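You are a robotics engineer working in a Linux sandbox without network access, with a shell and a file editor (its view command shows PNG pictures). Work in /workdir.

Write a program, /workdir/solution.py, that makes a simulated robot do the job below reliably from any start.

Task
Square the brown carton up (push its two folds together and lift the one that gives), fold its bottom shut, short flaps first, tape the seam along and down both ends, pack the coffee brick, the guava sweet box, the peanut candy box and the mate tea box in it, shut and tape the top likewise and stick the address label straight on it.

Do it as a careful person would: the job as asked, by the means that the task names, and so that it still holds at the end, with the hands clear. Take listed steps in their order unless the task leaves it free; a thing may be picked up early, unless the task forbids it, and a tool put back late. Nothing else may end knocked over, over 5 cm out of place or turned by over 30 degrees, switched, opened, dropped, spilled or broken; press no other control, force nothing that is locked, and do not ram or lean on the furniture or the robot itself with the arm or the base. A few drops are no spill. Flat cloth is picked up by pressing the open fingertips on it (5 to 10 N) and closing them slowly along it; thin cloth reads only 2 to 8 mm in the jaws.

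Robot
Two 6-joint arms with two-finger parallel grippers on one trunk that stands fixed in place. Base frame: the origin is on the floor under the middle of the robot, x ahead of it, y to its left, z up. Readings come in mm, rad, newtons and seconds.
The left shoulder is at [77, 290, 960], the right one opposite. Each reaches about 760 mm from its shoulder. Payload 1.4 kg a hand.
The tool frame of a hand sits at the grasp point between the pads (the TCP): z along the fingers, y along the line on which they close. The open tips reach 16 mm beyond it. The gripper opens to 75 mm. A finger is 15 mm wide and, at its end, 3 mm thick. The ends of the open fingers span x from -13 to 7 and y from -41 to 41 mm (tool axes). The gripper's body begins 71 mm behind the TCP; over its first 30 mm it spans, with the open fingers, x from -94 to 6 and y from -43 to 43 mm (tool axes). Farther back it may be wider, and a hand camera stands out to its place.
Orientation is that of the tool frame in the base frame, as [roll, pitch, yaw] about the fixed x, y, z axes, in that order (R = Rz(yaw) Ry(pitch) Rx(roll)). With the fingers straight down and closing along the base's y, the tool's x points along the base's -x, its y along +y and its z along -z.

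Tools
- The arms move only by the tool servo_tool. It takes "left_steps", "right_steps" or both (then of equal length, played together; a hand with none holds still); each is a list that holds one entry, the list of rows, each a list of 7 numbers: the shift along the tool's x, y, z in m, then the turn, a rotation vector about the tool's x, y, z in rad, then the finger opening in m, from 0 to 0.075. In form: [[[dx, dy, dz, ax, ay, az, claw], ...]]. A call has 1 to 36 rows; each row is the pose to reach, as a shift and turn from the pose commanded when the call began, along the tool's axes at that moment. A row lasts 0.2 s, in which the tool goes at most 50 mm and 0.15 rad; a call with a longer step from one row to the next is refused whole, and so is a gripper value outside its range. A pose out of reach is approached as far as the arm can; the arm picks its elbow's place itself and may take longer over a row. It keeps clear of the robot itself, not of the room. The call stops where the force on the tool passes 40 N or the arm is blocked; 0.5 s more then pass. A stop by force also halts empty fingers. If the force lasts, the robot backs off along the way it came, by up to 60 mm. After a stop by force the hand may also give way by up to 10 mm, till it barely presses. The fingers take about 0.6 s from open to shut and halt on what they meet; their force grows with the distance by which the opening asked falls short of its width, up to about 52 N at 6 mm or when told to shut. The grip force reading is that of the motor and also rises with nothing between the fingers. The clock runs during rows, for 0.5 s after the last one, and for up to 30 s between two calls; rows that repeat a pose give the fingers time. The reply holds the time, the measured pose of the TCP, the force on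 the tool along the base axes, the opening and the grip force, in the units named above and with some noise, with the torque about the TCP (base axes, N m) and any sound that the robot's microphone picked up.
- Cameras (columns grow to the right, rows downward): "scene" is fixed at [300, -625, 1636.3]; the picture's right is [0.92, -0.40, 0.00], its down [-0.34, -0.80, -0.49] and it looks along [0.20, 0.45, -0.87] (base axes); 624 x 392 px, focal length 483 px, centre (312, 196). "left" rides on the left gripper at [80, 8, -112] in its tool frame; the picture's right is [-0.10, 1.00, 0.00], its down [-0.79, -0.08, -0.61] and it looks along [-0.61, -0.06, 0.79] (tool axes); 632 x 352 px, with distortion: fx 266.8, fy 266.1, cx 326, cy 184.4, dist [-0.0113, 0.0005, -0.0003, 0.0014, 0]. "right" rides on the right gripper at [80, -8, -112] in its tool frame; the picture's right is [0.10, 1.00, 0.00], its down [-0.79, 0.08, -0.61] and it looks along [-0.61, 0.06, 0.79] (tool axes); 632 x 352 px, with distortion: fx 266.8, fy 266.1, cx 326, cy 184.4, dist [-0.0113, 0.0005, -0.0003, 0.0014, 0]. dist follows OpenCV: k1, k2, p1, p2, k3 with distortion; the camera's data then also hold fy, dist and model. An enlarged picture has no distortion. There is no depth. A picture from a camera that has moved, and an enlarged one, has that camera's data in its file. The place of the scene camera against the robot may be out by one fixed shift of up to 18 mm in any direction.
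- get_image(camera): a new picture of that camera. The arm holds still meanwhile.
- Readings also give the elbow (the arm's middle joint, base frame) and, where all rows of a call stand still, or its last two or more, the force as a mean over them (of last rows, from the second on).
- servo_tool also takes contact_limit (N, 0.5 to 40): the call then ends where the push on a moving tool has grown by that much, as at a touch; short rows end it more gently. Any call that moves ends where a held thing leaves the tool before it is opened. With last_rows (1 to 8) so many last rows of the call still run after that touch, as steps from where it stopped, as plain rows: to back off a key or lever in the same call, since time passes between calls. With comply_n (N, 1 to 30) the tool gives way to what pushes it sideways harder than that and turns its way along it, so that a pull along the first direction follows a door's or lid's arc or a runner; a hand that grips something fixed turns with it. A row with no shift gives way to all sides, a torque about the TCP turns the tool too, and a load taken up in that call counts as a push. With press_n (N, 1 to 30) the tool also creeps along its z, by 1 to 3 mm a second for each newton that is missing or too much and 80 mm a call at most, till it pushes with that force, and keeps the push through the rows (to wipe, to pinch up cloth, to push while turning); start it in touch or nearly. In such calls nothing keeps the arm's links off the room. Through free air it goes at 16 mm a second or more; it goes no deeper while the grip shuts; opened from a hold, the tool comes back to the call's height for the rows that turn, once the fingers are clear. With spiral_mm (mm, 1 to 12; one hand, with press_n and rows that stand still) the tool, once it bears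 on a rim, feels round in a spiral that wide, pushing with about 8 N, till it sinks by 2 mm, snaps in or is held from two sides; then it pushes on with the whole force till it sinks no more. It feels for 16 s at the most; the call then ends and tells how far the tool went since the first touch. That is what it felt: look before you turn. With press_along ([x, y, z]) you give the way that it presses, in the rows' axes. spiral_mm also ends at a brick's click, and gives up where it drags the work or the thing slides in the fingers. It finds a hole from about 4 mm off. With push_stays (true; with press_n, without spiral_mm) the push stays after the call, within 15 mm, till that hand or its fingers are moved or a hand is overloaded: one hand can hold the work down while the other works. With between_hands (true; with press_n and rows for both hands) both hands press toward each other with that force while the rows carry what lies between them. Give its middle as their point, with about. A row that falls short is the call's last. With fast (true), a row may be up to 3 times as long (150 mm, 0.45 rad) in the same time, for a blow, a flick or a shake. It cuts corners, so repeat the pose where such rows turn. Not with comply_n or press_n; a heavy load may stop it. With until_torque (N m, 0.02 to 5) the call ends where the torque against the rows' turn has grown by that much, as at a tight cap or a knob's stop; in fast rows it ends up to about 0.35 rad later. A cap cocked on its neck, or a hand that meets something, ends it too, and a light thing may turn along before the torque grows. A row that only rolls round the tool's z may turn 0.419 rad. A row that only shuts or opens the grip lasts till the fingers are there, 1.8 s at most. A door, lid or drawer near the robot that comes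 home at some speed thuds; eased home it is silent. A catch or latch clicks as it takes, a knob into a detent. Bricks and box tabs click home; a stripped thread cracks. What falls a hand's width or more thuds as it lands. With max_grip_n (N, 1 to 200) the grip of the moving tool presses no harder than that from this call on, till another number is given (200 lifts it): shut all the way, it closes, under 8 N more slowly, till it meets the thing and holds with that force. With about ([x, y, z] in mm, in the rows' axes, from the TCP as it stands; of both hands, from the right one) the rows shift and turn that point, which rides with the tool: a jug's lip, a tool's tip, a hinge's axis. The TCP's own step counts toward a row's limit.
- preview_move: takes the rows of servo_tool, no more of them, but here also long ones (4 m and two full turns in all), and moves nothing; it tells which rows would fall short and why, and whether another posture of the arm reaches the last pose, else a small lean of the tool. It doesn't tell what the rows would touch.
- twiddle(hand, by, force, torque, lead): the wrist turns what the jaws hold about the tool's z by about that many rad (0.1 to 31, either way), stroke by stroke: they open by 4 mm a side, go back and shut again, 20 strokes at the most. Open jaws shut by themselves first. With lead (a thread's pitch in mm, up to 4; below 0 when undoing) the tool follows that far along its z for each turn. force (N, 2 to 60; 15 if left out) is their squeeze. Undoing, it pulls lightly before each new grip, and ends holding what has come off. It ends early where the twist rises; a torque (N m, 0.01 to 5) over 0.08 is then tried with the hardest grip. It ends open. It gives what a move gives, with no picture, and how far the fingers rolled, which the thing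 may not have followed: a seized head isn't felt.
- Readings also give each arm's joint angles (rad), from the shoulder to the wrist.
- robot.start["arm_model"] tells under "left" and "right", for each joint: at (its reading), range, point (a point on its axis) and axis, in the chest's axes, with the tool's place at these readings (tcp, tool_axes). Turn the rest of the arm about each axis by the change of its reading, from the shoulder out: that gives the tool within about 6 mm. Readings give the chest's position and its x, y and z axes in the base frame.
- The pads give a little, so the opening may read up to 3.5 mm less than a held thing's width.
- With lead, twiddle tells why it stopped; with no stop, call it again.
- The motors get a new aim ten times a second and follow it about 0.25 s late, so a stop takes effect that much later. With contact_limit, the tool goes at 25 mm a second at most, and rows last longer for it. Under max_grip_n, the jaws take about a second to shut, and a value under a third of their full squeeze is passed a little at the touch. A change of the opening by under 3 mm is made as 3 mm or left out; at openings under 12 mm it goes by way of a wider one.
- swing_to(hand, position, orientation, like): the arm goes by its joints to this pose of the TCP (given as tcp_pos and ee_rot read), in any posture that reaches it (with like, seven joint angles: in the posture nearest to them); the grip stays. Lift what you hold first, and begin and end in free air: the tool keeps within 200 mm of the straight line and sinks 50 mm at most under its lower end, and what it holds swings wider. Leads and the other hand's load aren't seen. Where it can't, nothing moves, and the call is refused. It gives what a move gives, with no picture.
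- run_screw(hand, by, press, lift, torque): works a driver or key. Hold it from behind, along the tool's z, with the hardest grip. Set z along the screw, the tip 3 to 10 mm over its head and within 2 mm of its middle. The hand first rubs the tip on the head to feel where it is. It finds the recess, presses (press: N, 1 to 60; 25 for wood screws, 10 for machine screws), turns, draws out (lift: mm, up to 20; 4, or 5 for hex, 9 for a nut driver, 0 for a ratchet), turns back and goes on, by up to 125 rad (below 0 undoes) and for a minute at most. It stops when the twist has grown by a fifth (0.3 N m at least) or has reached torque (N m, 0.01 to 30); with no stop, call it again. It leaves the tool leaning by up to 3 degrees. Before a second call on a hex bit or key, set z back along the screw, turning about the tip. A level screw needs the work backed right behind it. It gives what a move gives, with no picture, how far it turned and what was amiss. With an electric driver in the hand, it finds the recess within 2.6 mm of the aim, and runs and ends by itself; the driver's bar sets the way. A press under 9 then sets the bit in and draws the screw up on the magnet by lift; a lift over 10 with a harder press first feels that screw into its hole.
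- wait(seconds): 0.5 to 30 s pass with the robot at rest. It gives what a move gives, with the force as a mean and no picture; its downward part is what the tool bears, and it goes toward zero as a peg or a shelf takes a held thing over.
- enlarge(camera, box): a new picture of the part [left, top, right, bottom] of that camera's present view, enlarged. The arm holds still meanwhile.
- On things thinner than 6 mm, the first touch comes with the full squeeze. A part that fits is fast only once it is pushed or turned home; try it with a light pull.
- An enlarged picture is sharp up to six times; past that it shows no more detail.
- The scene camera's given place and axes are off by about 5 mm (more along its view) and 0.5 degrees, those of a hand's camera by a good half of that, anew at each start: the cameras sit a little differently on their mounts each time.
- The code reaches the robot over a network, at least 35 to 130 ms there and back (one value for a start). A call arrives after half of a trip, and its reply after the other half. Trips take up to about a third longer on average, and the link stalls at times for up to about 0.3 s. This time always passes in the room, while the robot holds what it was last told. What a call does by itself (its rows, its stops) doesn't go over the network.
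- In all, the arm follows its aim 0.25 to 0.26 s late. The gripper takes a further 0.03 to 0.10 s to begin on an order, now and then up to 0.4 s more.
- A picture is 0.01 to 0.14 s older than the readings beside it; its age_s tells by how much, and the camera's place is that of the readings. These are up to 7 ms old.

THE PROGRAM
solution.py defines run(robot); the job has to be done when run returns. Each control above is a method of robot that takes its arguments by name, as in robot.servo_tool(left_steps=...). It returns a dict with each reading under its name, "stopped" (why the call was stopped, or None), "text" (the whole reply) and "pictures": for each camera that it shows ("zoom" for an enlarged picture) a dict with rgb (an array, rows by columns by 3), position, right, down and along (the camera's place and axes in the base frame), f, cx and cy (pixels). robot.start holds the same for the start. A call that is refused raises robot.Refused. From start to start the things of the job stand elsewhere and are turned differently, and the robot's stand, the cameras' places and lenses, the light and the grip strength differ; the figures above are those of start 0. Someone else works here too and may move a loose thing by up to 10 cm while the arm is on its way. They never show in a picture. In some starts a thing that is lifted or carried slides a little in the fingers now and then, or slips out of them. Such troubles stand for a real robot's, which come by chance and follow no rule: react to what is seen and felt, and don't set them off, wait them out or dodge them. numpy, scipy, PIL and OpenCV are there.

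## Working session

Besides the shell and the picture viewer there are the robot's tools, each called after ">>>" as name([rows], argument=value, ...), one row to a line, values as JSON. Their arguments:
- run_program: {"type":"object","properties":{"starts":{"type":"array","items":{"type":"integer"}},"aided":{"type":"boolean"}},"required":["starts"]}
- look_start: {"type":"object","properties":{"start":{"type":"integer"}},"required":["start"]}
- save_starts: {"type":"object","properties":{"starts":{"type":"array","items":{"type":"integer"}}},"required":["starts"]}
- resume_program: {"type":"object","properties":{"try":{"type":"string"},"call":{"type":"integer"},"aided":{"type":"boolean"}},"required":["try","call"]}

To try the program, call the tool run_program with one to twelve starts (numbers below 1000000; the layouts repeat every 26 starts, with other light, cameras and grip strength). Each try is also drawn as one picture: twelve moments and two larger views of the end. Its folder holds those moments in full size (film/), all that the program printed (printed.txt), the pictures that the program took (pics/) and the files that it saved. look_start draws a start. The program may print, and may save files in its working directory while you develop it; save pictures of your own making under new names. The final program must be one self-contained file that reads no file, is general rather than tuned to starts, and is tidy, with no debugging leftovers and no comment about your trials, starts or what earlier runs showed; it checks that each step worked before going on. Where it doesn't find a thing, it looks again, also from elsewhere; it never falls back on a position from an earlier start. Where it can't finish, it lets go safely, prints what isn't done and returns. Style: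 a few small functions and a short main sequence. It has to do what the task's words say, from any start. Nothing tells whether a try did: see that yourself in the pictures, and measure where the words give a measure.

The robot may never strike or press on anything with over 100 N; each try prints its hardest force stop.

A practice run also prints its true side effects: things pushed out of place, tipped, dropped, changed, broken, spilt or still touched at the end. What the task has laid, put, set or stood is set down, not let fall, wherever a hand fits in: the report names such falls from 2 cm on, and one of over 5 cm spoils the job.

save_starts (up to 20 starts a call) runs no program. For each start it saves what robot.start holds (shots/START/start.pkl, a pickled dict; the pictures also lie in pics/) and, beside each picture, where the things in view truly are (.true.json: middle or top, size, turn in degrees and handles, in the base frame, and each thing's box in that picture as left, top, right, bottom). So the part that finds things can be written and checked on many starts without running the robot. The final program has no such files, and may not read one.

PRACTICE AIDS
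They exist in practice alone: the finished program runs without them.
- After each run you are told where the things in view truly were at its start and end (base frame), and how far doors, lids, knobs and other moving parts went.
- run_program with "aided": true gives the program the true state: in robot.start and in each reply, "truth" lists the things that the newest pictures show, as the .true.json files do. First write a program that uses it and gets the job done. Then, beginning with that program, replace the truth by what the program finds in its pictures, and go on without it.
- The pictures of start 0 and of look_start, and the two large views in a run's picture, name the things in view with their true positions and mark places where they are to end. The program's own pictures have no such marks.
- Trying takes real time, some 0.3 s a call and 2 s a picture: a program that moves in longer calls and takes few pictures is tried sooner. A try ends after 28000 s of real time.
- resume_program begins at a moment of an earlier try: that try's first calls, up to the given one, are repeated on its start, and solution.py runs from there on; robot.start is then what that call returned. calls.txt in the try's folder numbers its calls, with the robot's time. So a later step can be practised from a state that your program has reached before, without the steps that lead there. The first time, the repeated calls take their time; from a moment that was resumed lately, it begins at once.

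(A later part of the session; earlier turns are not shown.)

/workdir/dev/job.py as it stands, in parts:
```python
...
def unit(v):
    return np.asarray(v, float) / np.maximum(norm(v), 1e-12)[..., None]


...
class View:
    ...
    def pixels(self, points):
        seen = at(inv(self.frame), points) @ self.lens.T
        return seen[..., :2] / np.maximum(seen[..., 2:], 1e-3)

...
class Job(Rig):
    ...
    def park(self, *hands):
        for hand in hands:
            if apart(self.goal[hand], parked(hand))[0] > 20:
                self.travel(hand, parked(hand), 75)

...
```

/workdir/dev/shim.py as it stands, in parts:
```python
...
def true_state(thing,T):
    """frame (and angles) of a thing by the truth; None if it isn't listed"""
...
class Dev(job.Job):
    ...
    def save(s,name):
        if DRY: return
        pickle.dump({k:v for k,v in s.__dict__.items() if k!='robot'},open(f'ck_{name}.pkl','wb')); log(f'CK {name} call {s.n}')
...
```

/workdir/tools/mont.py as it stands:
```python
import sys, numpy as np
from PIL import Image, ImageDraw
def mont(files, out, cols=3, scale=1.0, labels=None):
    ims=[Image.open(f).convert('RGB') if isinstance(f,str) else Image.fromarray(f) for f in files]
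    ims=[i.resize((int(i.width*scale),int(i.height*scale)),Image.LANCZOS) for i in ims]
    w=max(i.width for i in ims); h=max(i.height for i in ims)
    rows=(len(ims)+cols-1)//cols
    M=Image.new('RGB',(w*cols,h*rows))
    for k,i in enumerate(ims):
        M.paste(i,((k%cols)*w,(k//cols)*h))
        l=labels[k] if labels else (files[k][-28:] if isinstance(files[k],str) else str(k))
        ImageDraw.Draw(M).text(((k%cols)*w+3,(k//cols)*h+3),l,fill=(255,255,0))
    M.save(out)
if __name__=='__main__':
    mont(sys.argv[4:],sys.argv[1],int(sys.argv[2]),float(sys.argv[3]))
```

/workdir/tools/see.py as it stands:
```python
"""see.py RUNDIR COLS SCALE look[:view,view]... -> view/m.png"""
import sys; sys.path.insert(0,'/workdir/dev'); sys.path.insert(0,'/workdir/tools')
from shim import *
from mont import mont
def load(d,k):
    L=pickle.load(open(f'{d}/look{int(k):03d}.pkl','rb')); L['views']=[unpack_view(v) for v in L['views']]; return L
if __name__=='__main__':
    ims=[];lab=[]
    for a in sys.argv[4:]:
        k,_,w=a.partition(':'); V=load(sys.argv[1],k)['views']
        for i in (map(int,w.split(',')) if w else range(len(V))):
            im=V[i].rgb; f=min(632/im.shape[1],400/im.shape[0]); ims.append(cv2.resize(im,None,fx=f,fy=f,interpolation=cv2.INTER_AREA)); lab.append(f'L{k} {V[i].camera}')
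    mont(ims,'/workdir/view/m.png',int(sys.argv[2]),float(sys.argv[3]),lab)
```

```bash
cd /workdir
grep '^\[' runs/085_start10/log.txt | cut -c1-120 | head -8; grep drag runs/085_start10/trace.txt | head -12 | cut -c1-120; echo; grep '^\[' runs/085_start3/log.txt | cut -c1-120; grep -E "open_up|meet_folds" runs/085_start3/trace.txt | head -28 | cut -c1-150
```

```text
[7 t=10] L1 move_gun>take:812 tape (423,-597,740) y19 t0 | was (423,-597,740)
[21 t=33] L2 square_up>move_gun:846 tape (367,-675,740) y44 t0 | was (365,-678,744)
[24 t=38] L3 square_up>drag:905 carton (384,-244,746) y-98 t90 n0 r0 f0 l0 c2 | was (384,-244,746)
[33 t=52] L4 square_up carton (386,-245,746) y-98 t90 n0 r-0 f0 l0 c2 | was (390,-257,746)
[36 t=56] L5 square_up>drag:905 carton (386,-245,746) y-98 t90 n0 r-0 f0 l0 c2 | was (386,-245,746)
[45 t=67] L6 square_up carton (386,-245,746) y-98 t90 n0 r-0 f0 l0 c2 | was (390,-257,746)
[48 t=71] L7 square_up>drag:905 carton (386,-245,746) y-98 t90 n0 r-0 f0 l0 c2 | was (386,-245,746)
[57 t=82] L8 square_up carton (386,-246,746) y-98 t90 n0 r-0 f0 l0 c2 | was (390,-257,746)
22 t38 drag:904 |r (385,-246,789) e(1,-2,-2) F(2,0,-1) w75 
25 t40 drag:908 |r (380,-247,751) e(1,2,4) F(0,-2,19) w75 
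26 t41 drag:909 |r (383,-257,752) e(-13,14,6) F(-6,3,14) w74 
27 t42 drag:911 |r (384,-257,752) e(-19,14,6) F(-7,0,16) w74 
28 t44 drag:912 |r (383,-253,793) e(-1,3,1) F(0,0,-1) w75 
34 t56 drag:904 |r (387,-246,789) e(1,-1,-2) F(0,0,0) w75 
37 t58 drag:908 |r (383,-249,751) e(2,1,4) F(0,-3,18) w75 
38 t59 drag:909 |r (385,-259,751) e(-9,13,5) F(-5,3,14) w74 
39 t60 drag:911 |r (385,-258,752) e(-14,11,6) F(-6,0,18) w74 
40 t62 drag:912 |r (386,-256,793) e(1,2,1) F(0,0,-1) w75 
46 t71 drag:904 |r (386,-245,789) e(0,0,-3) F(-1,0,0) w75 
49 t73 drag:908 |r (381,-248,751) e(0,2,4) F(-5,-2,18) w74 

[7 t=10] L1 move_gun>take:812 tape (539,-500,740) y0 t0 | was (539,-500,740)
[22 t=33] L2 square_up>move_gun:846 tape (556,-514,740) y45 t0 | was (560,-510,743)
[25 t=37] L3 square_up>drag:905 carton (510,-225,746) y-90 t90 n0 r-0 f0 l0 c2 | was (510,-225,746)
[34 t=52] L4 square_up carton (473,-223,746) y-93 t90 n0 r-0 f0 l0 c2 | was (460,-225,746)
[37 t=56] L5 square_up>drag:905 carton (473,-223,746) y-93 t90 n0 r-0 f0 l0 c2 | was (473,-223,746)
[46 t=67] L6 square_up carton (461,-223,746) y-91 t90 n0 r-0 f0 l0 c2 | was (460,-225,746)
[72 t=117] L7 square_up carton (453,-111,802) y-102 t102 n1 r-0 f0 l0 c31 | was (462,-166,818)
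[95 t=166] L8 square_up carton (448,-234,783) y-98 t90 n1 r1 f0 l0 c32 | was (451,-163,818)
[117 t=211] L9 square_up carton (453,-111,802) y-106 t102 n1 r1 f0 l0 c32 | was (457,-172,818)
[140 t=260] L10 square_up carton (436,-226,786) y-101 t90 n1 r1 f0 l0 c34 | was (447,-161,818)
47 t71 meet_folds:918 |l (435,-31,765) e(-1,2,0) F(-3,1,0) w0 
48 t75 meet_folds:919 |r (430,-426,761) e(3,-3,-2) F(-1,1,1) w9 
49 t76 meet_folds:921 |r (426,-425,761) e(-1,-1,-1) F(1,-1,0) w9 
50 t78 meet_folds:924 |l (437,-32,740) e(1,2,0) F(-2,2,6) w0 |r (423,-419,741) e(-4,0,0) F(-2,1,2) w9 
51 t79 meet_folds:924 |l (435,-46,740) e(0,8,0) F(-2,6,5) w0 |r (426,-403,742) e(-1,0,0) F(1,-1,0) w9 
52 t81 meet_folds:926 |l (436,-48,742) e(-3,21,-6) F(2,9,5) w0 |r (422,-398,745) e(2,-19,-14) F(1,-11,-1) w8 
53 t83 open_up:945 |l (436,-51,745) e(-5,53,-29) F(-4,25,0) w0 |r (420,-391,755) e(4,-46,-34) F(-1,-25,1) w7 
54 t84 open_up:945 |l (437,-51,745) e(-5,54,-29) F(0,21,-1) w0 |r (421,-390,764) e(5,-46,-34) F(-1,-22,0) w7 
55 t84 open_up:945 |l (436,-48,742) e(-5,41,-19) F(4,13,9) w0 |r (424,-390,776) e(5,-34,-23) F(0,-14,1) w8 
56 t86 open_up:945 |l (436,-46,741) e(-3,28,-11) F(-2,12,6) w0 |r (428,-381,802) e(7,-22,-13) F(1,-12,2) w8 
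57 t87 open_up:945 |l (437,-45,741) e(-2,20,-6) F(2,8,8) w0 |r (426,-359,838) e(3,-14,-5) F(1,-8,3) w8 
58 t88 open_up:945 |l (437,-45,741) e(-2,17,-4) F(0,8,8) w0 |r (425,-329,865) e(0,-7,-1) F(1,-6,5) w8 
59 t90 open_up:945 |l (437,-45,741) e(-1,15,-3) F(-2,9,7) w0 |r (426,-296,881) e(0,-3,1) F(2,-5,5) w9 
60 t91 open_up:945 |l (437,-45,740) e(-1,14,-3) F(4,5,9) w0 |r (427,-270,887) e(0,-1,1) F(3,-3,5) w9 
61 t92 open_up:945 |l (437,-45,740) e(-1,13,-2) F(1,7,5) w0 |r (426,-249,889) e(-1,-4,1) F(0,-5,6) w9 
62 t94 open_up:952 |l (436,-65,745) e(-1,13,-6) F(-4,7,-1) w0 |r (424,-267,889) e(-4,-4,-1) F(-3,-3,2) w8 
63 t95 open_up:953 |l (437,-19,850) e(1,4,-4) F(3,0,-1) w0 
65 t104 open_up:957 |r (425,-160,822) e(-4,-2,-2) F(0,-1,1) w9 
66 t106 open_up:958 |r (426,-245,883) e(-3,1,0) F(-1,1,0) w9 
67 t108 open_up:959 |r (425,-274,924) e(-4,2,1) F(0,0,-1) w9 
73 t120 meet_folds:918 |l (472,62,773) e(1,-6,8) F(-1,0,8) w0 
74 t125 meet_folds:919 |r (394,-292,835) e(1,1,0) F(0,0,1) w10 
75 t126 meet_folds:921 |l (461,62,770) e(-10,-6,5) F(-1,-2,10) w0 
76 t127 meet_folds:921 |l (473,64,769) e(2,-5,4) F(-2,-1,10) w0 
77 t129 meet_folds:924 |l (471,61,758) e(0,-7,18) F(-7,3,30) w0 |r (394,-288,818) e(1,0,0) F(0,0,1) w10 
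78 t130 meet_folds:924 |l (470,55,755) e(3,7,15) F(-8,9,31) w0 |r (397,-274,817) e(0,-1,-1) F(1,0,0) w10 
79 t132 meet_folds:926 |l (472,50,763) e(6,16,3) F(-6,9,17) w0 |r (398,-254,829) e(1,0,0) F(0,0,2) w10 
80 t134 open_up:945 |l (473,51,762) e(6,15,3) F(-9,7,16) w0 |r (402,-229,842) e(-1,-1,-1) F(0,-1,-1) w10 
```

```bash
cd /workdir; grep '^\[' runs/085_start6/log.txt | cut -c1-130 | sed -n '8,40p'; awk '$1>=165 && $1<=212' runs/085_start6/trace.txt | cut -c1-130 | sed 's/ w22//'
```

```text
[97 t=189] L8 shut_bottom>fold_flaps:1134 carton (440,-194,866) y-96 t0 n-1 r20 f-1 l21 c82 | was (436,-197,866)
[109 t=215] L9 fold_flaps>reposition:1123 carton (430,-212,866) y-87 t0 n-1 r20 f-1 l22 c81 | was (420,-205,866)
[120 t=239] L10 shut_bottom>fold_flaps:1136 carton (433,-205,866) y-87 t0 n-2 r70 f-1 l65 c87 | was (430,-212,866)
[137 t=281] L11 shut_bottom>fold_flaps:1138 carton (427,-215,866) y-90 t0 n-2 r86 f40 l86 c90 | was (433,-205,866)
[150 t=306] L12 shut_bottom>fold_flaps:1140 carton (422,-213,866) y-48 t0 n41 r88 f40 l88 c88 | was (420,-209,866)
[153 t=313] L13 move_gun>take:812 tape (462,-659,740) y14 t0 | was (462,-659,740)
[168 t=333] L14 tape>move_gun:846 tape (439,-600,740) y45 t0 | was (441,-602,746)
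[175 t=355] L15 tape carton (424,-214,866) y-48 t0 n90 r90 f90 l90 c89 | was (422,-213,866)
[178 t=358] L16 tape>take:812 tape (439,-600,740) y45 t0 | was (439,-600,740)
[234 t=475] L17 tape carton (450,-208,866) y-35 t0 n90 r90 f90 l90 c89 | was (444,-236,866)
[242 t=496] L18 tape carton (450,-208,866) y-35 t0 n90 r90 f90 l90 c89 | was (450,-208,866)
[245 t=504] L19 tape>take:812 tape (436,-602,740) y45 t0 | was (439,-599,746)
[301 t=623] L20 tape carton (470,-193,866) y-22 t0 n90 r90 f90 l90 c89 | was (472,-223,866)
[309 t=644] L21 tape carton (470,-193,866) y-22 t0 n90 r90 f90 l90 c89 | was (470,-193,866)
[312 t=647] L22 tape>take:812 tape (433,-607,740) y45 t0 | was (441,-602,754)
165 t331 park:722 |l (197,487,931) e(-3,-3,1) F(1,1,0) w75 
166 t333 move_gun:846 |r (335,-666,950) e(-1,-1,-2) F(0,-1,0) w75 
169 t340 hold_shut:1198 |l (402,-192,1002) e(0,-2,2) F(-2,2,-1) w75 
170 t342 hold_shut:1200 |l (404,-192,964) e(2,-2,4) F(-1,1,2) w75 
171 t343 hold_shut:1201 |l (408,-198,949) e(6,-8,14) F(-1,1,6) w55 
172 t348 hold_shut:1202 |l (398,-188,905) e(38,-57,63) F(1,-1,22) w55 
173 t355 tape:1284 |r (354,-353,984) e(-1,0,0) F(0,-2,0) w75 
176 t358 take:811 |r (416,-644,807) e(-3,1,0) F(-2,2,0) w60 
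179 t359 take:815 |r (417,-645,789) e(-2,-1,-1) F(0,0,1) w60 
180 t362 take:817 |r (417,-646,749) e(-2,-2,-2) F(-1,1,1) w60 
181 t363 take:817 |r (418,-648,749) e(0,-3,-3) F(0,0,1) 
182 t364 tape:1284 |r (421,-648,812) e(3,-3,0) F(0,1,-4) 
183 t370 draw_tape:1252 |r (595,-375,1180) e(-2,1,1) F(1,-1,-4) roller (-174,-12,76) 
184 t372 draw_tape:1252 |r (596,-376,1108) e(-1,0,-1) F(4,-3,-3) roller (-162,1,10) 
185 t374 roll_on_end:1238 |r (578,-356,1049) e(-2,1,1) F(2,-1,-4) roller (-133,1,-47) 
186 t374 roll_on_end:1238 |r (580,-358,1049) e(0,0,1) F(2,-1,-4) roller (-139,-1,-49) 
187 t377 roll_on_end:1240 |r (563,-337,1052) e(13,-11,7) F(4,-4,-5) roller (-113,-3,-46) r
188 t378 roll_on_end:1240 |r (563,-336,1052) e(15,-13,7) F(5,-5,-3) roller (-116,-3,-47) 
189 t379 roll_on_end:1242 |r (561,-336,1050) e(19,-17,6) F(4,-4,-5) roller (-113,-2,-48) 
190 t381 roll_on_end:1243 |r (562,-336,1095) e(20,-17,4) F(4,-5,-4) roller (-113,-2,-3) r
191 t383 roll_on_end:1244 |r (571,-346,1094) e(1,0,1) F(-2,2,-5) roller (-130,-1,-5) r
192 t385 draw_tape:1254 |r (522,-293,1133) e(0,-1,-2) F(2,-1,-3) roller (-96,1,23) 
193 t389 draw_tape:1255 |r (472,-240,1114) e(6,1,16) F(1,-1,2) roller (-6,6,8) rrr
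194 t391 hold_aside:1210 |l (385,-173,929) e(1,0,-1) F(1,-2,0) w55 roller (-6,6,8) 
195 t394 hold_aside:1211 |l (458,-165,945) e(1,1,-2) F(-2,2,0) w0 roller (-6,6,8) 
196 t397 hold_aside:1212 |l (450,-160,903) e(-3,-21,59) F(-2,6,25) w0 roller (-5,7,8) 
198 t407 draw_tape:1257 |r (306,-59,1082) e(2,1,5) F(1,0,-3) roller (121,16,-15) rrrrr
199 t410 draw_tape:1258 |r (259,0,1080) e(1,0,2) F(0,0,-3) roller (131,-1,22) 
200 t411 roll_on_end:1238 |r (252,9,1034) e(1,0,2) F(0,-1,-3) roller (138,-1,-18) 
201 t413 roll_on_end:1240 |r (268,-12,1035) e(-3,8,4) F(-2,4,-5) roller (106,4,-11) 
202 t415 roll_on_end:1240 |r (273,-14,1039) e(-4,13,9) F(-6,6,0) roller (113,-4,-10) r
203 t416 roll_on_end:1242 |r (275,-17,1041) e(-5,17,10) F(-5,8,0) roller (112,-4,-9) 
204 t418 roll_on_end:1243 |r (274,-7,1024) e(-6,28,32) F(-11,9,10) roller (109,-24,-13) 
205 t419 roll_on_end:1244 |r (269,-1,1017) e(3,8,24) F(0,0,7) roller (116,-19,-18) 
206 t421 roll_on_end:1238 |r (260,-1,1036) e(1,0,4) F(0,0,-5) roller (139,-2,-19) 
207 t423 roll_on_end:1240 |r (275,-18,1037) e(-3,12,7) F(-4,5,-1) roller (111,-2,-11) 
208 t424 roll_on_end:1240 |r (277,-18,1039) e(-5,14,8) F(-6,6,0) roller (116,-5,-11) 
209 t425 roll_on_end:1242 |r (279,-20,1041) e(-6,22,11) F(-8,9,0) roller (113,-5,-9) 
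210 t427 roll_on_end:1243 |r (280,-15,1022) e(-5,27,31) F(-11,10,10) roller (102,-18,-12) 
211 t428 roll_on_end:1244 |r (270,-6,1001) e(0,7,8) F(0,-1,-4) roller (133,-11,-54) 
212 t430 roll_on_end:1238 |r (263,-5,1037) e(1,0,5) F(1,0,-6) roller (140,-2,-18) 
```

```bash
cd /workdir; R=runs/085_start5; grep '^\[' $R/log.txt | cut -c1-125 | sed -n '15,80p' | sed 's/ t=[0-9]*//'; awk '$1>=275 && $1<=344' $R/trace.txt | grep -E "take|put_in" | cut -c1-90
```

```text
[205] L15 tape carton (440,-231,866) y-43 t0 n90 r90 f90 l90 c87 | was (441,-248,866)
[219] L16 turn_over carton (412,-220,818) y-86 t90 n0 r0 f-0 l1 c93 | was (420,-220,818)
[234] L17 turn_over>set_upright:1127 carton (421,-211,792) y-88 t0 n1 r0 f0 l1 c93 | was (420,-216,794)
[239] L18 take_box>take:812 coffee (322,60,744) y-88 t0 | was (322,60,744)
[251] L19 pack coffee (462,-256,747) y-91 t0 | was (463,-254,745)
[255] L20 pack carton (423,-208,792) y-90 t0 n1 r0 f-0 l1 c93 | was (421,-211,792)
[259] L21 take_box>take:812 guava (322,-40,744) y-93 t0 | was (322,-40,744)
[272] L22 pack guava (464,-164,747) y91 t0 | was (463,-164,745)
[275] L23 pack carton (428,-212,792) y-87 t0 n1 r0 f-0 l1 c93 | was (423,-208,792)
[279] L24 take_box>take:812 peanut (408,60,744) y-91 t0 | was (408,60,744)
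[290] L25 pack>recover:796 peanut (412,61,744) y-88 t0 | was (413,56,802)
[295] L26 take_box>take:812 peanut (412,61,744) y-88 t0 | was (412,61,744)
[307] L27 pack>recover:796 peanut (417,65,744) y-84 t0 | was (421,59,803)
[312] L28 take_box>take:812 peanut (417,65,744) y-84 t0 | was (417,65,744)
[324] L29 pack>recover:796 peanut (375,-228,750) y-88 t0 | was (413,-242,949)
[328] L30 take_box>take:812 mate (408,-40,744) y-87 t0 | was (408,-40,744)
[341] L31 pack mate (401,-161,767) y97 t0 | was (401,-170,745)
[344] L32 pack carton (424,-212,792) y-88 t0 n-1 r0 f-0 l1 c93 | was (428,-212,792)
[354] L33 fold_flaps carton (424,-212,792) y-88 t0 n-1 r64 f-0 l52 c93 | was (424,-212,792)
[370] L34 fold_flaps carton (434,-210,792) y-87 t0 n-1 r83 f39 l88 c93 | was (424,-212,792)
[385] L35 fold_flaps carton (417,-246,792) y-50 t0 n34 r85 f32 l85 c90 | was (420,-239,794)
[388] L36 move_gun>take:812 tape (455,-698,740) y14 t0 | was (460,-694,746)
[401] L37 tape>move_gun:846 tape (440,-603,740) y46 t0 | was (441,-603,746)
[410] L38 tape carton (417,-245,792) y-50 t0 n90 r90 f90 l90 c90 | was (417,-246,792)
[413] L39 tape>take:812 tape (440,-603,740) y46 t0 | was (440,-603,740)
[471] L40 tape carton (426,-248,792) y-47 t0 n90 r90 f90 l90 c90 | was (423,-252,792)
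[480] L41 tape carton (426,-247,792) y-47 t0 n90 r90 f90 l90 c90 | was (426,-248,792)
[483] L42 tape>take:812 tape (438,-611,740) y46 t0 | was (442,-604,745)
[528] L43 tape carton (427,-241,792) y-45 t0 n90 r90 f90 l90 c90 | was (429,-251,792)
[532] L44 stick_label>take:812 label (522,0,815) y0 t0 | was (522,0,815)
[562] L45 label_carton label (408,-261,845) y-44 t0 | was (403,-265,846)
[566] L46 move_gun>take:812 tape (440,-608,740) y46 t0 | was (442,-606,749)
[579] L47 put_gun_back>move_gun:846 tape (450,-597,740) y0 t0 | was (438,-601,747)
276 t599 take:811 |r (399,76,1010) e(-2,0,0) F(-2,-2,-2) w75 
277 t601 take:811 |r (409,77,820) e(1,3,-1) F(0,0,0) w72 
280 t602 take:815 |r (408,76,804) e(0,2,0) F(-1,0,0) w72 
281 t604 take:817 |r (408,76,767) e(0,2,1) F(0,0,1) w72 
282 t606 take:817 |r (409,77,765) e(1,3,-1) F(-1,-1,1) w50 
283 t609 take_box:1313 |r (407,70,823) e(-1,-4,2) F(2,3,-1) w21 
292 t633 take:811 |r (405,77,1014) e(1,1,4) F(-2,-3,-2) w75 
293 t635 take:811 |r (415,80,824) e(3,5,3) F(-1,-1,0) w72 
296 t636 take:815 |r (413,78,807) e(1,3,2) F(0,0,1) w72 
297 t637 take:816 |r (413,77,804) e(2,2,-1) F(-4,-4,0) w72 
298 t639 take:817 |r (412,76,767) e(1,1,1) F(0,0,2) w72 
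299 t641 take:817 |r (413,76,764) e(1,1,-2) F(0,1,1) w49 
300 t644 take_box:1313 |r (415,73,824) e(4,-2,3) F(-1,-2,1) w21 
309 t668 take:811 |r (408,80,1008) e(-1,0,-2) F(-2,-3,-3) w75 
310 t670 take:811 |r (416,80,819) e(1,1,-2) F(-2,-2,0) w71 
313 t670 take:815 |r (413,76,799) e(-3,-3,-5) F(0,0,0) w71 
314 t672 take:816 |r (416,81,803) e(0,2,-2) F(0,0,-1) w71 
315 t674 take:817 |r (414,80,767) e(-2,2,1) F(0,0,0) w71 
316 t676 take:817 |r (416,81,765) e(0,2,-1) F(0,0,1) w49 
317 t677 take_box:1313 |r (417,79,824) e(1,0,3) F(0,2,-1) w49 
318 t680 put_in:1354 |r (410,-211,1068) e(-1,-3,1) F(1,1,-1) w49 
319 t682 put_in:1354 |r (411,-225,968) e(-5,-4,-1) F(-1,0,0) w36 
325 t689 take:811 |r (407,-27,894) e(0,-1,1) F(-2,-2,-2) w75 
326 t691 take:811 |r (405,-27,824) e(-2,-1,1) F(-2,-2,0) w72 
329 t692 take:815 |r (407,-25,806) e(0,1,0) F(0,0,1) w72 
330 t694 take:817 |r (407,-25,767) e(0,2,-1) F(0,0,1) w72 
331 t696 take:817 |r (406,-25,764) e(-1,1,-4) F(0,0,2) w49 
332 t698 take_box:1313 |r (407,-27,823) e(-1,-1,0) F(0,1,-2) w49 
333 t702 put_in:1354 |r (410,-20,1012) e(3,0,0) F(1,-1,0) w49 
334 t707 put_in:1354 |r (418,-205,1039) e(3,0,1) F(2,-1,1) w49 
335 t708 put_in:1354 |r (416,-206,967) e(1,-1,-1) F(0,0,0) w49 
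336 t711 put_in:1355 |r (401,-185,818) e(-1,-1,0) F(0,0,1) w49 
337 t713 put_in:1357 |r (401,-171,782) e(-1,12,9) F(-1,1,9) w49 
338 t714 put_in:1361 |r (403,-173,780) e(1,11,7) F(-2,1,10) w59 
339 t717 put_in:1362 |r (416,-206,966) e(1,-1,-2) F(1,0,-1) w59 
```

View /workdir/runs/085_start5/film.png

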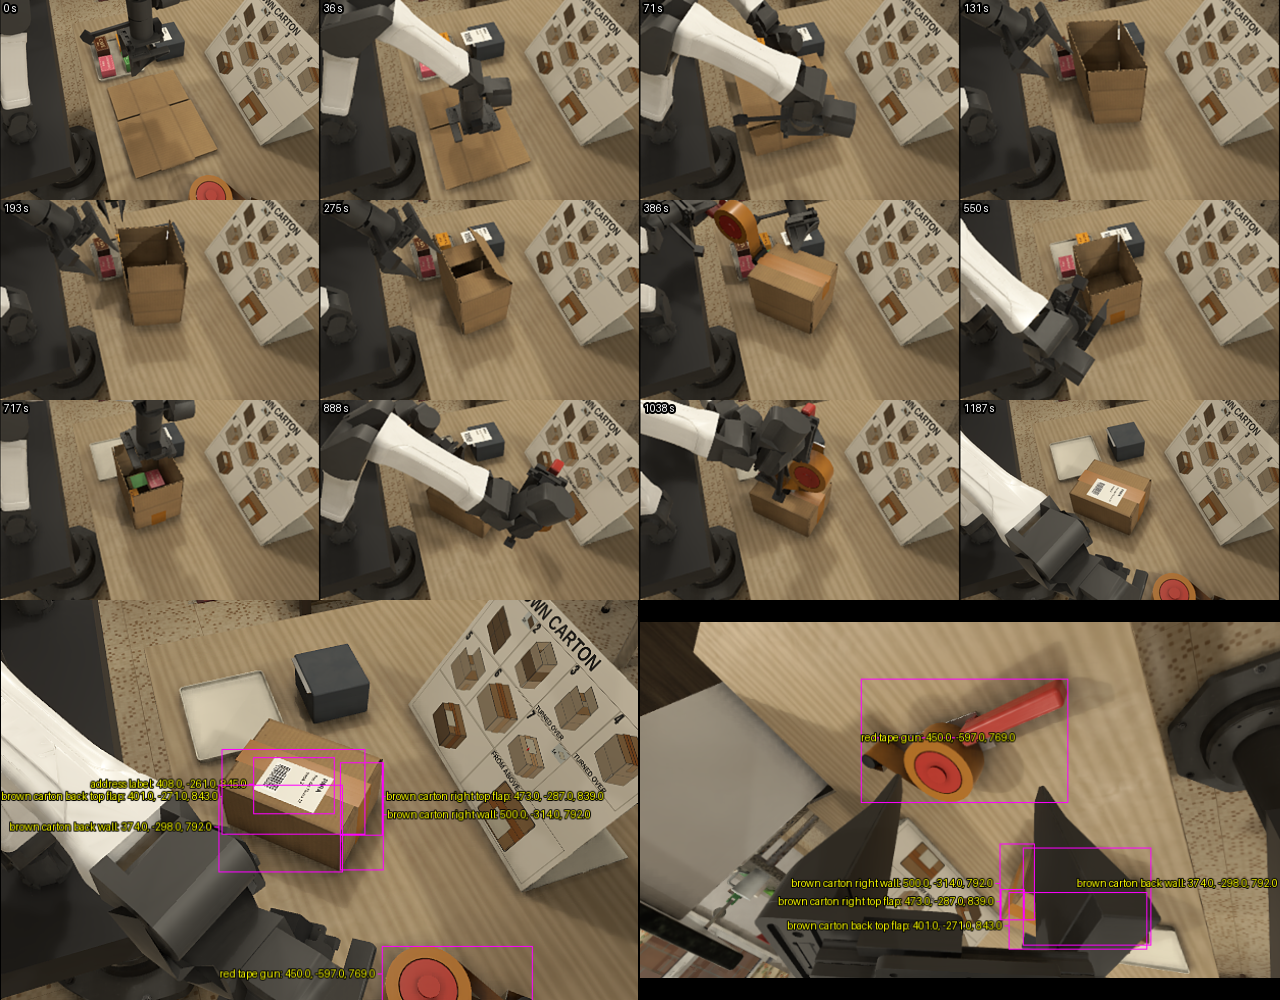

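```bash
cd /workdir; R=runs/085_start5; grep -E "roll_on_end:124[03]|draw_tape:125[57]" $R/trace.txt | sed -E 's/ t[0-9]+ / /; s/\|r \([^)]*\) e\([^)]*\)//; s/ w22//; s/roll_on_end:/e/; s/draw_tape:/top/; s/roller//' | paste - - - | cut -c1-170; awk '$1>=529' $R/trace.txt | grep -E "label|dab|take" | head -24 | cut -c1-100
```

```text
165 e1240  F(4,-6,-2)  (-109,-3,-46) 	166 e1240  F(5,-5,-3)  (-115,-3,-47) r	168 e1243  F(2,-3,-2)  (-109,-2,1) rr
171 top1255  F(3,-2,3)  (-5,6,8) rr	176 top1257  F(0,-1,-4)  (122,23,-21) rrrrr	179 e1240  F(-5,2,0)  (105,5,-13) r
180 e1240  F(-7,5,0)  (114,-4,-11) 	182 e1243  F(-11,9,10)  (108,-23,-16) 	185 e1240  F(-5,3,-1)  (111,1,-16) 
186 e1240  F(-6,4,-2)  (115,-2,-17) 	188 e1243  F(-7,6,-1)  (114,-6,-51) r	423 e1240  F(4,-5,-4)  (-110,-2,-48) 
424 e1240  F(4,-4,-5)  (-116,-3,-49) r	426 e1243  F(4,-4,-1)  (-105,-2,4) rr	431 top1255  F(1,-1,2)  (2,7,7) rrr
436 top1257  F(0,1,-3)  (125,22,-21) rrrrrr	439 e1240  F(-3,4,-3)  (106,4,-12) 	440 e1240  F(-7,7,1)  (114,-4,-12) 
442 e1243  F(-12,10,13)  (110,-22,-18) 	445 e1240  F(-5,5,-3)  (114,1,-20) 	446 e1240  F(-6,5,-5)  (116,0,-20) 
448 e1243  F(-7,6,0)  (114,-2,-55) 	451 e1240  F(-5,4,-5)  (116,-1,-21) 	452 e1240  F(-4,4,-6)  (116,-1,-21) 
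454 e1243  F(-8,7,3)  (107,1,-50) 	492 e1240  F(5,-5,-5)  (-109,-2,-47) 	493 e1240  F(4,-5,-5)  (-116,-3,-48) r
495 e1243  F(5,-4,0)  (-104,-3,4) rr	498 top1255  F(2,-2,3)  (-4,6,7) rr	503 top1257  F(-1,-1,-2)  (123,26,-22) rrrrr
508 e1240  F(-3,3,-2)  (106,7,-17) 	509 e1240  F(-5,4,-5)  (115,0,-18) 	511 e1243  F(-7,6,0)  (115,-1,-58) rsr
529 t1108 take:811 |l (436,7,1007) e(16,7,4) F(0,-2,1) w75 
530 t1110 take:811 |l (467,6,838) e(19,6,6) F(0,0,1) w36 
533 t1111 take:815 |l (480,5,835) e(20,5,8) F(0,2,2) w36 
534 t1112 take:816 |l (465,1,828) e(5,1,1) F(2,-1,-2) w36 
535 t1113 take:816 |l (460,1,825) e(0,1,-2) F(0,0,-2) w36 
536 t1114 take:817 |l (490,-1,816) e(1,-1,1) F(-1,1,1) w36 
537 t1116 take:817 |l (491,-1,818) e(2,-1,3) F(-1,0,1) w0 
538 t1118 stick_label:1414 |l (429,5,844) e(0,5,-1) F(1,-1,-1) w0 
539 t1120 stick_label:1416 |l (403,-239,990) e(24,5,9) F(0,-1,-1) w0 
540 t1122 stick_label:1416 |l (401,-240,917) e(22,4,6) F(0,0,1) w0 
541 t1123 stick_label:1417 |l (402,-240,882) e(23,3,7) F(-1,1,2) w0 
542 t1124 stick_label:1418 |l (384,-243,876) e(5,1,1) F(1,-1,-1) w0 
543 t1125 stick_label:1418 |l (382,-243,878) e(3,1,2) F(2,-3,-1) w0 
544 t1126 stick_label:1419 |l (381,-242,850) e(2,2,0) F(-2,3,1) w0 
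545 t1132 stick_label:1420 |r (423,-289,905) e(-2,-1,-1) F(-2,0,-1) w30 
546 t1134 dab:1406 |r (426,-290,857) e(0,-2,-1) F(-1,0,0) w30 
547 t1135 dab:1407 |r (427,-289,844) e(-1,-1,3) F(3,0,13) w30 
548 t1136 stick_label:1423 |l (383,-243,854) e(4,0,4) F(-1,2,1) w16 
549 t1138 stick_label:1424 |l (362,-219,857) e(4,4,1) F(1,-2,-1) w16 
550 t1139 stick_label:1425 |l (334,-190,880) e(5,5,0) F(1,-2,0) w16 
553 t1148 dab:1406 |r (411,-273,857) e(1,-1,-1) F(3,-1,0) w30 
554 t1150 dab:1407 |r (412,-271,844) e(-1,1,3) F(2,-1,11) w30 
555 t1151 dab:1406 |r (393,-255,857) e(1,0,-1) F(2,0,0) w30 
556 t1152 dab:1407 |r (394,-254,844) e(-1,0,2) F(3,0,15) w30 
```

```bash
cd /workdir; R=runs/085_start5; grep -E " [rs]*s[rs]*$" $R/trace.txt | cut -c1-130; python3 tools/see.py $R 3 0.8 15 40:0,1 43:0
```

```text
190 t400 draw_tape:1260 |r (287,-55,1140) e(0,1,5) F(-1,0,-6) w22 roller (151,-3,54) s
459 t970 put_down:826 |r (279,-47,1137) e(0,5,6) F(-1,0,-5) w22 roller (161,-10,122) s
511 t1068 roll_on_end:1243 |r (270,-51,921) e(-5,16,3) F(-7,6,0) w22 roller (115,-1,-58) rsr
513 t1073 draw_tape:1260 |r (275,-53,1064) e(-1,3,2) F(-1,0,-6) w22 roller (156,-5,50) s
```

View /workdir/view/m.png

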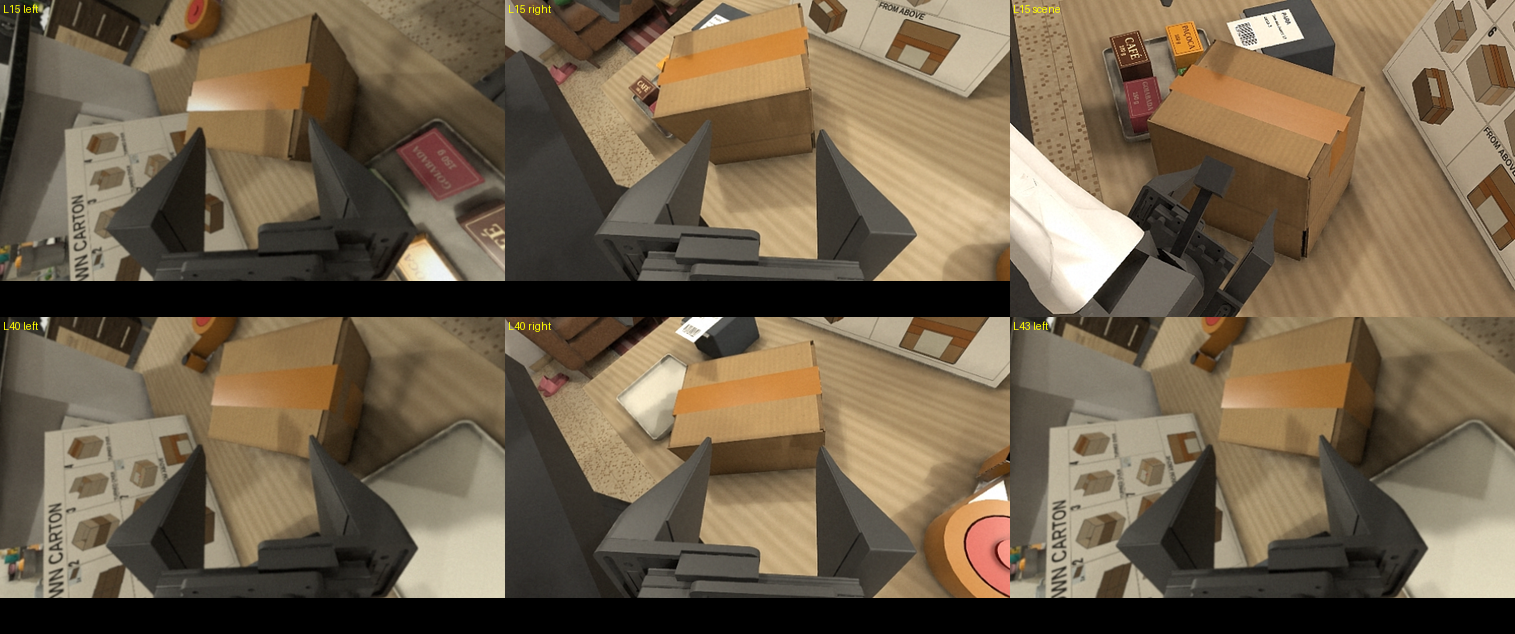

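```bash
cd /workdir; cat > tools/faces.py <<'E'
"""faces.py RUNDIR:look ... -> the ends and the top of the carton, rectified"""
import sys; sys.path[:0]=['/workdir/dev','/workdir/tools']
from see import *
rows=[]
for a in sys.argv[1:]:
    d,k=a.split(':'); L=load('runs/'+d,k); c=L['thing'] if L['thing'].name=='carton' else [t for t in L['others'] if t.name=='carton'][0]; F=true_state(c,L['truth']); F=(F[0] if F else c.frame)
    s,y=np.meshgrid(np.arange(-212,212,0.4),np.arange(60,-60,-0.4)); x=np.clip(s,-103.5,103.5); P=np.stack([x,y,54-np.abs(s-x)],-1); N=np.stack([np.sign(s-x),0*s,s==x],-1)
    out=np.zeros((*s.shape,3),np.uint8); bestc=np.full(s.shape,0.1)
    for v in L['views']:
        p=v.pixels(at(F,P)).astype(np.float32); cs=(unit(at(inv(F),v.frame[:3,3])-P)*N).sum(-1)*cv2.remap(v.free,p[...,0],p[...,1],0); m=cs>bestc; bestc[m]=cs[m]
        out[m]=cv2.remap(v.rgb,p[...,0],p[...,1],cv2.INTER_CUBIC)[m]
    for m in (s<x,s>x,s==x): out[m]=np.clip(out[m]*(170/max(np.percentile(out[m][:,0],70),1)),0,255)
    for t in range(-200,201,25):
        u=int((t+np.sign(t)*3.5*(abs(t)>=100)+212)/.4); cv2.line(out,(u,0),(u,10),(255,255,0))
    cv2.putText(out,a,(440,25),0,0.5,(255,255,255)); rows.append(out)
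Image.fromarray(np.vstack(rows)).resize((848,240*len(rows))).save('view/m.png')
E
python3 tools/faces.py 085_start5:15 085_start5:40 085_start5:43 085_start6:17
```

```text
(no output)
```

View /workdir/view/m.png

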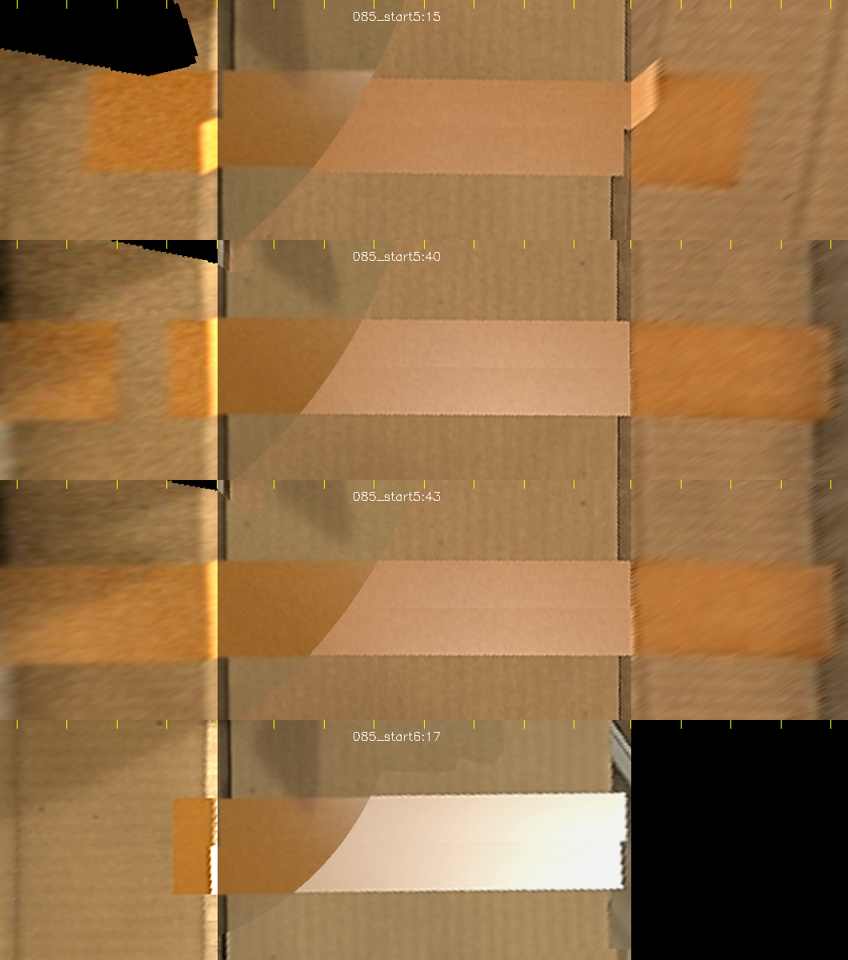

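```bash
cd /workdir; R=runs/085_start5; awk '($1>=183 && $1<=190)||($1>=436 && $1<=456)||($1>=503 && $1<=513)' $R/trace.txt | sed -E 's/ t[0-9]+ / /; s/ w22//; s/roll_on_end:/e/; s/draw_tape:/top/; s/roller//'; python3 - <<'E'
import sys; sys.path[:0]=['/workdir/dev','/workdir/tools']
from see import *
for k in (39,40,42,43):
    T=load('runs/085_start5',k)['truth']; g=T.get('red tape gun'); print(k,g and (g['centre'],g['yaw']))
E
```

```text
183 e1244 |r (269,-31,998) e(-1,7,6) F(0,0,-4)  (136,-10,-57) 
184 e1238 |r (262,-30,1034) e(0,-1,3) F(0,1,-6)  (139,0,-19) 
185 e1240 |r (278,-48,1032) e(-4,10,2) F(-5,3,-1)  (111,1,-16) 
186 e1240 |r (280,-48,1033) e(-5,12,3) F(-6,4,-2)  (115,-2,-17) 
187 e1242 |r (281,-50,1034) e(-7,21,5) F(-6,5,-1)  (114,-1,-16) 
188 e1243 |r (282,-48,999) e(-6,23,9) F(-7,6,-1)  (114,-6,-51) r
189 e1244 |r (273,-39,994) e(-1,3,2) F(0,-2,-4)  (130,-4,-58) 
190 top1260 |r (287,-55,1140) e(0,1,5) F(-1,0,-6)  (151,-3,54) s
436 top1257 |r (299,-88,1002) e(0,1,-1) F(0,1,-3)  (125,22,-21) rrrrrr
437 top1258 |r (257,-24,1003) e(1,2,0) F(1,-2,-4)  (134,-2,19) 
438 e1238 |r (250,-17,956) e(1,0,-1) F(-1,1,-2)  (140,0,-23) 
439 e1240 |r (266,-40,960) e(-1,7,4) F(-3,4,-3)  (106,4,-12) 
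440 e1240 |r (272,-41,964) e(-2,14,8) F(-7,7,1)  (114,-4,-12) 
441 e1242 |r (273,-43,964) e(-4,18,9) F(-9,8,3)  (114,-4,-12) 
442 e1243 |r (273,-34,946) e(-4,27,30) F(-12,10,13)  (110,-22,-18) 
443 e1244 |r (264,-29,923) e(-1,7,4) F(0,-2,-4)  (135,-10,-59) 
444 e1238 |r (258,-27,958) e(1,0,1) F(1,0,-7)  (141,0,-23) 
445 e1240 |r (272,-44,956) e(-4,12,0) F(-5,5,-3)  (114,1,-20) 
446 e1240 |r (273,-45,957) e(-4,13,1) F(-6,5,-5)  (116,0,-20) 
447 e1242 |r (274,-47,956) e(-6,22,1) F(-7,5,-1)  (114,1,-20) 
448 e1243 |r (274,-47,923) e(-5,21,6) F(-7,6,0)  (114,-2,-55) 
449 e1244 |r (267,-34,922) e(0,3,4) F(0,-1,-4)  (134,-6,-60) 
450 e1238 |r (260,-28,959) e(1,0,2) F(0,0,-6)  (141,-2,-22) 
451 e1240 |r (274,-46,957) e(-3,12,1) F(-5,4,-5)  (116,-1,-21) 
452 e1240 |r (274,-46,957) e(-3,12,2) F(-4,4,-6)  (116,-1,-21) 
453 e1242 |r (274,-47,955) e(-7,27,0) F(-7,6,-2)  (113,1,-21) 
454 e1243 |r (275,-49,921) e(-6,25,5) F(-8,7,3)  (107,1,-50) 
455 e1244 |r (267,-35,919) e(1,2,1) F(1,0,-5)  (131,-4,-62) 
456 top1260 |r (279,-49,1064) e(0,3,3) F(0,0,-6)  (155,-5,50) 
503 top1257 |r (299,-96,1002) e(1,0,1) F(-1,-1,-2)  (123,26,-22) rrrrr
504 top1258 |r (255,-33,1003) e(1,1,-1) F(1,1,-3)  (130,-1,21) 
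505 e1238 |r (247,-26,960) e(1,-1,2) F(0,0,-3)  (137,0,-18) 
506 e1238 |r (247,-27,961) e(1,-1,2) F(0,-2,-4)  (137,0,-17) 
507 e1238 |r (247,-27,958) e(1,-1,-1) F(0,0,-6)  (138,1,-22) 
508 e1240 |r (262,-47,954) e(-4,7,-3) F(-3,3,-2)  (106,7,-17) 
509 e1240 |r (269,-50,960) e(-4,11,3) F(-5,4,-5)  (115,0,-18) 
510 e1242 |r (270,-51,959) e(-5,16,3) F(-7,5,-2)  (114,1,-19) 
511 e1243 |r (270,-51,921) e(-5,16,3) F(-7,6,0)  (115,-1,-58) rsr
512 e1244 |r (261,-36,922) e(0,6,2) F(0,0,-5)  (135,-8,-62) 
513 top1260 |r (275,-53,1064) e(-1,3,2) F(-1,0,-6)  (156,-5,50) s
39 ([440.0, -603.0, 769.0], 46.0)
40 None
42 ([438.0, -611.0, 769.0], 46.0)
43 None
```

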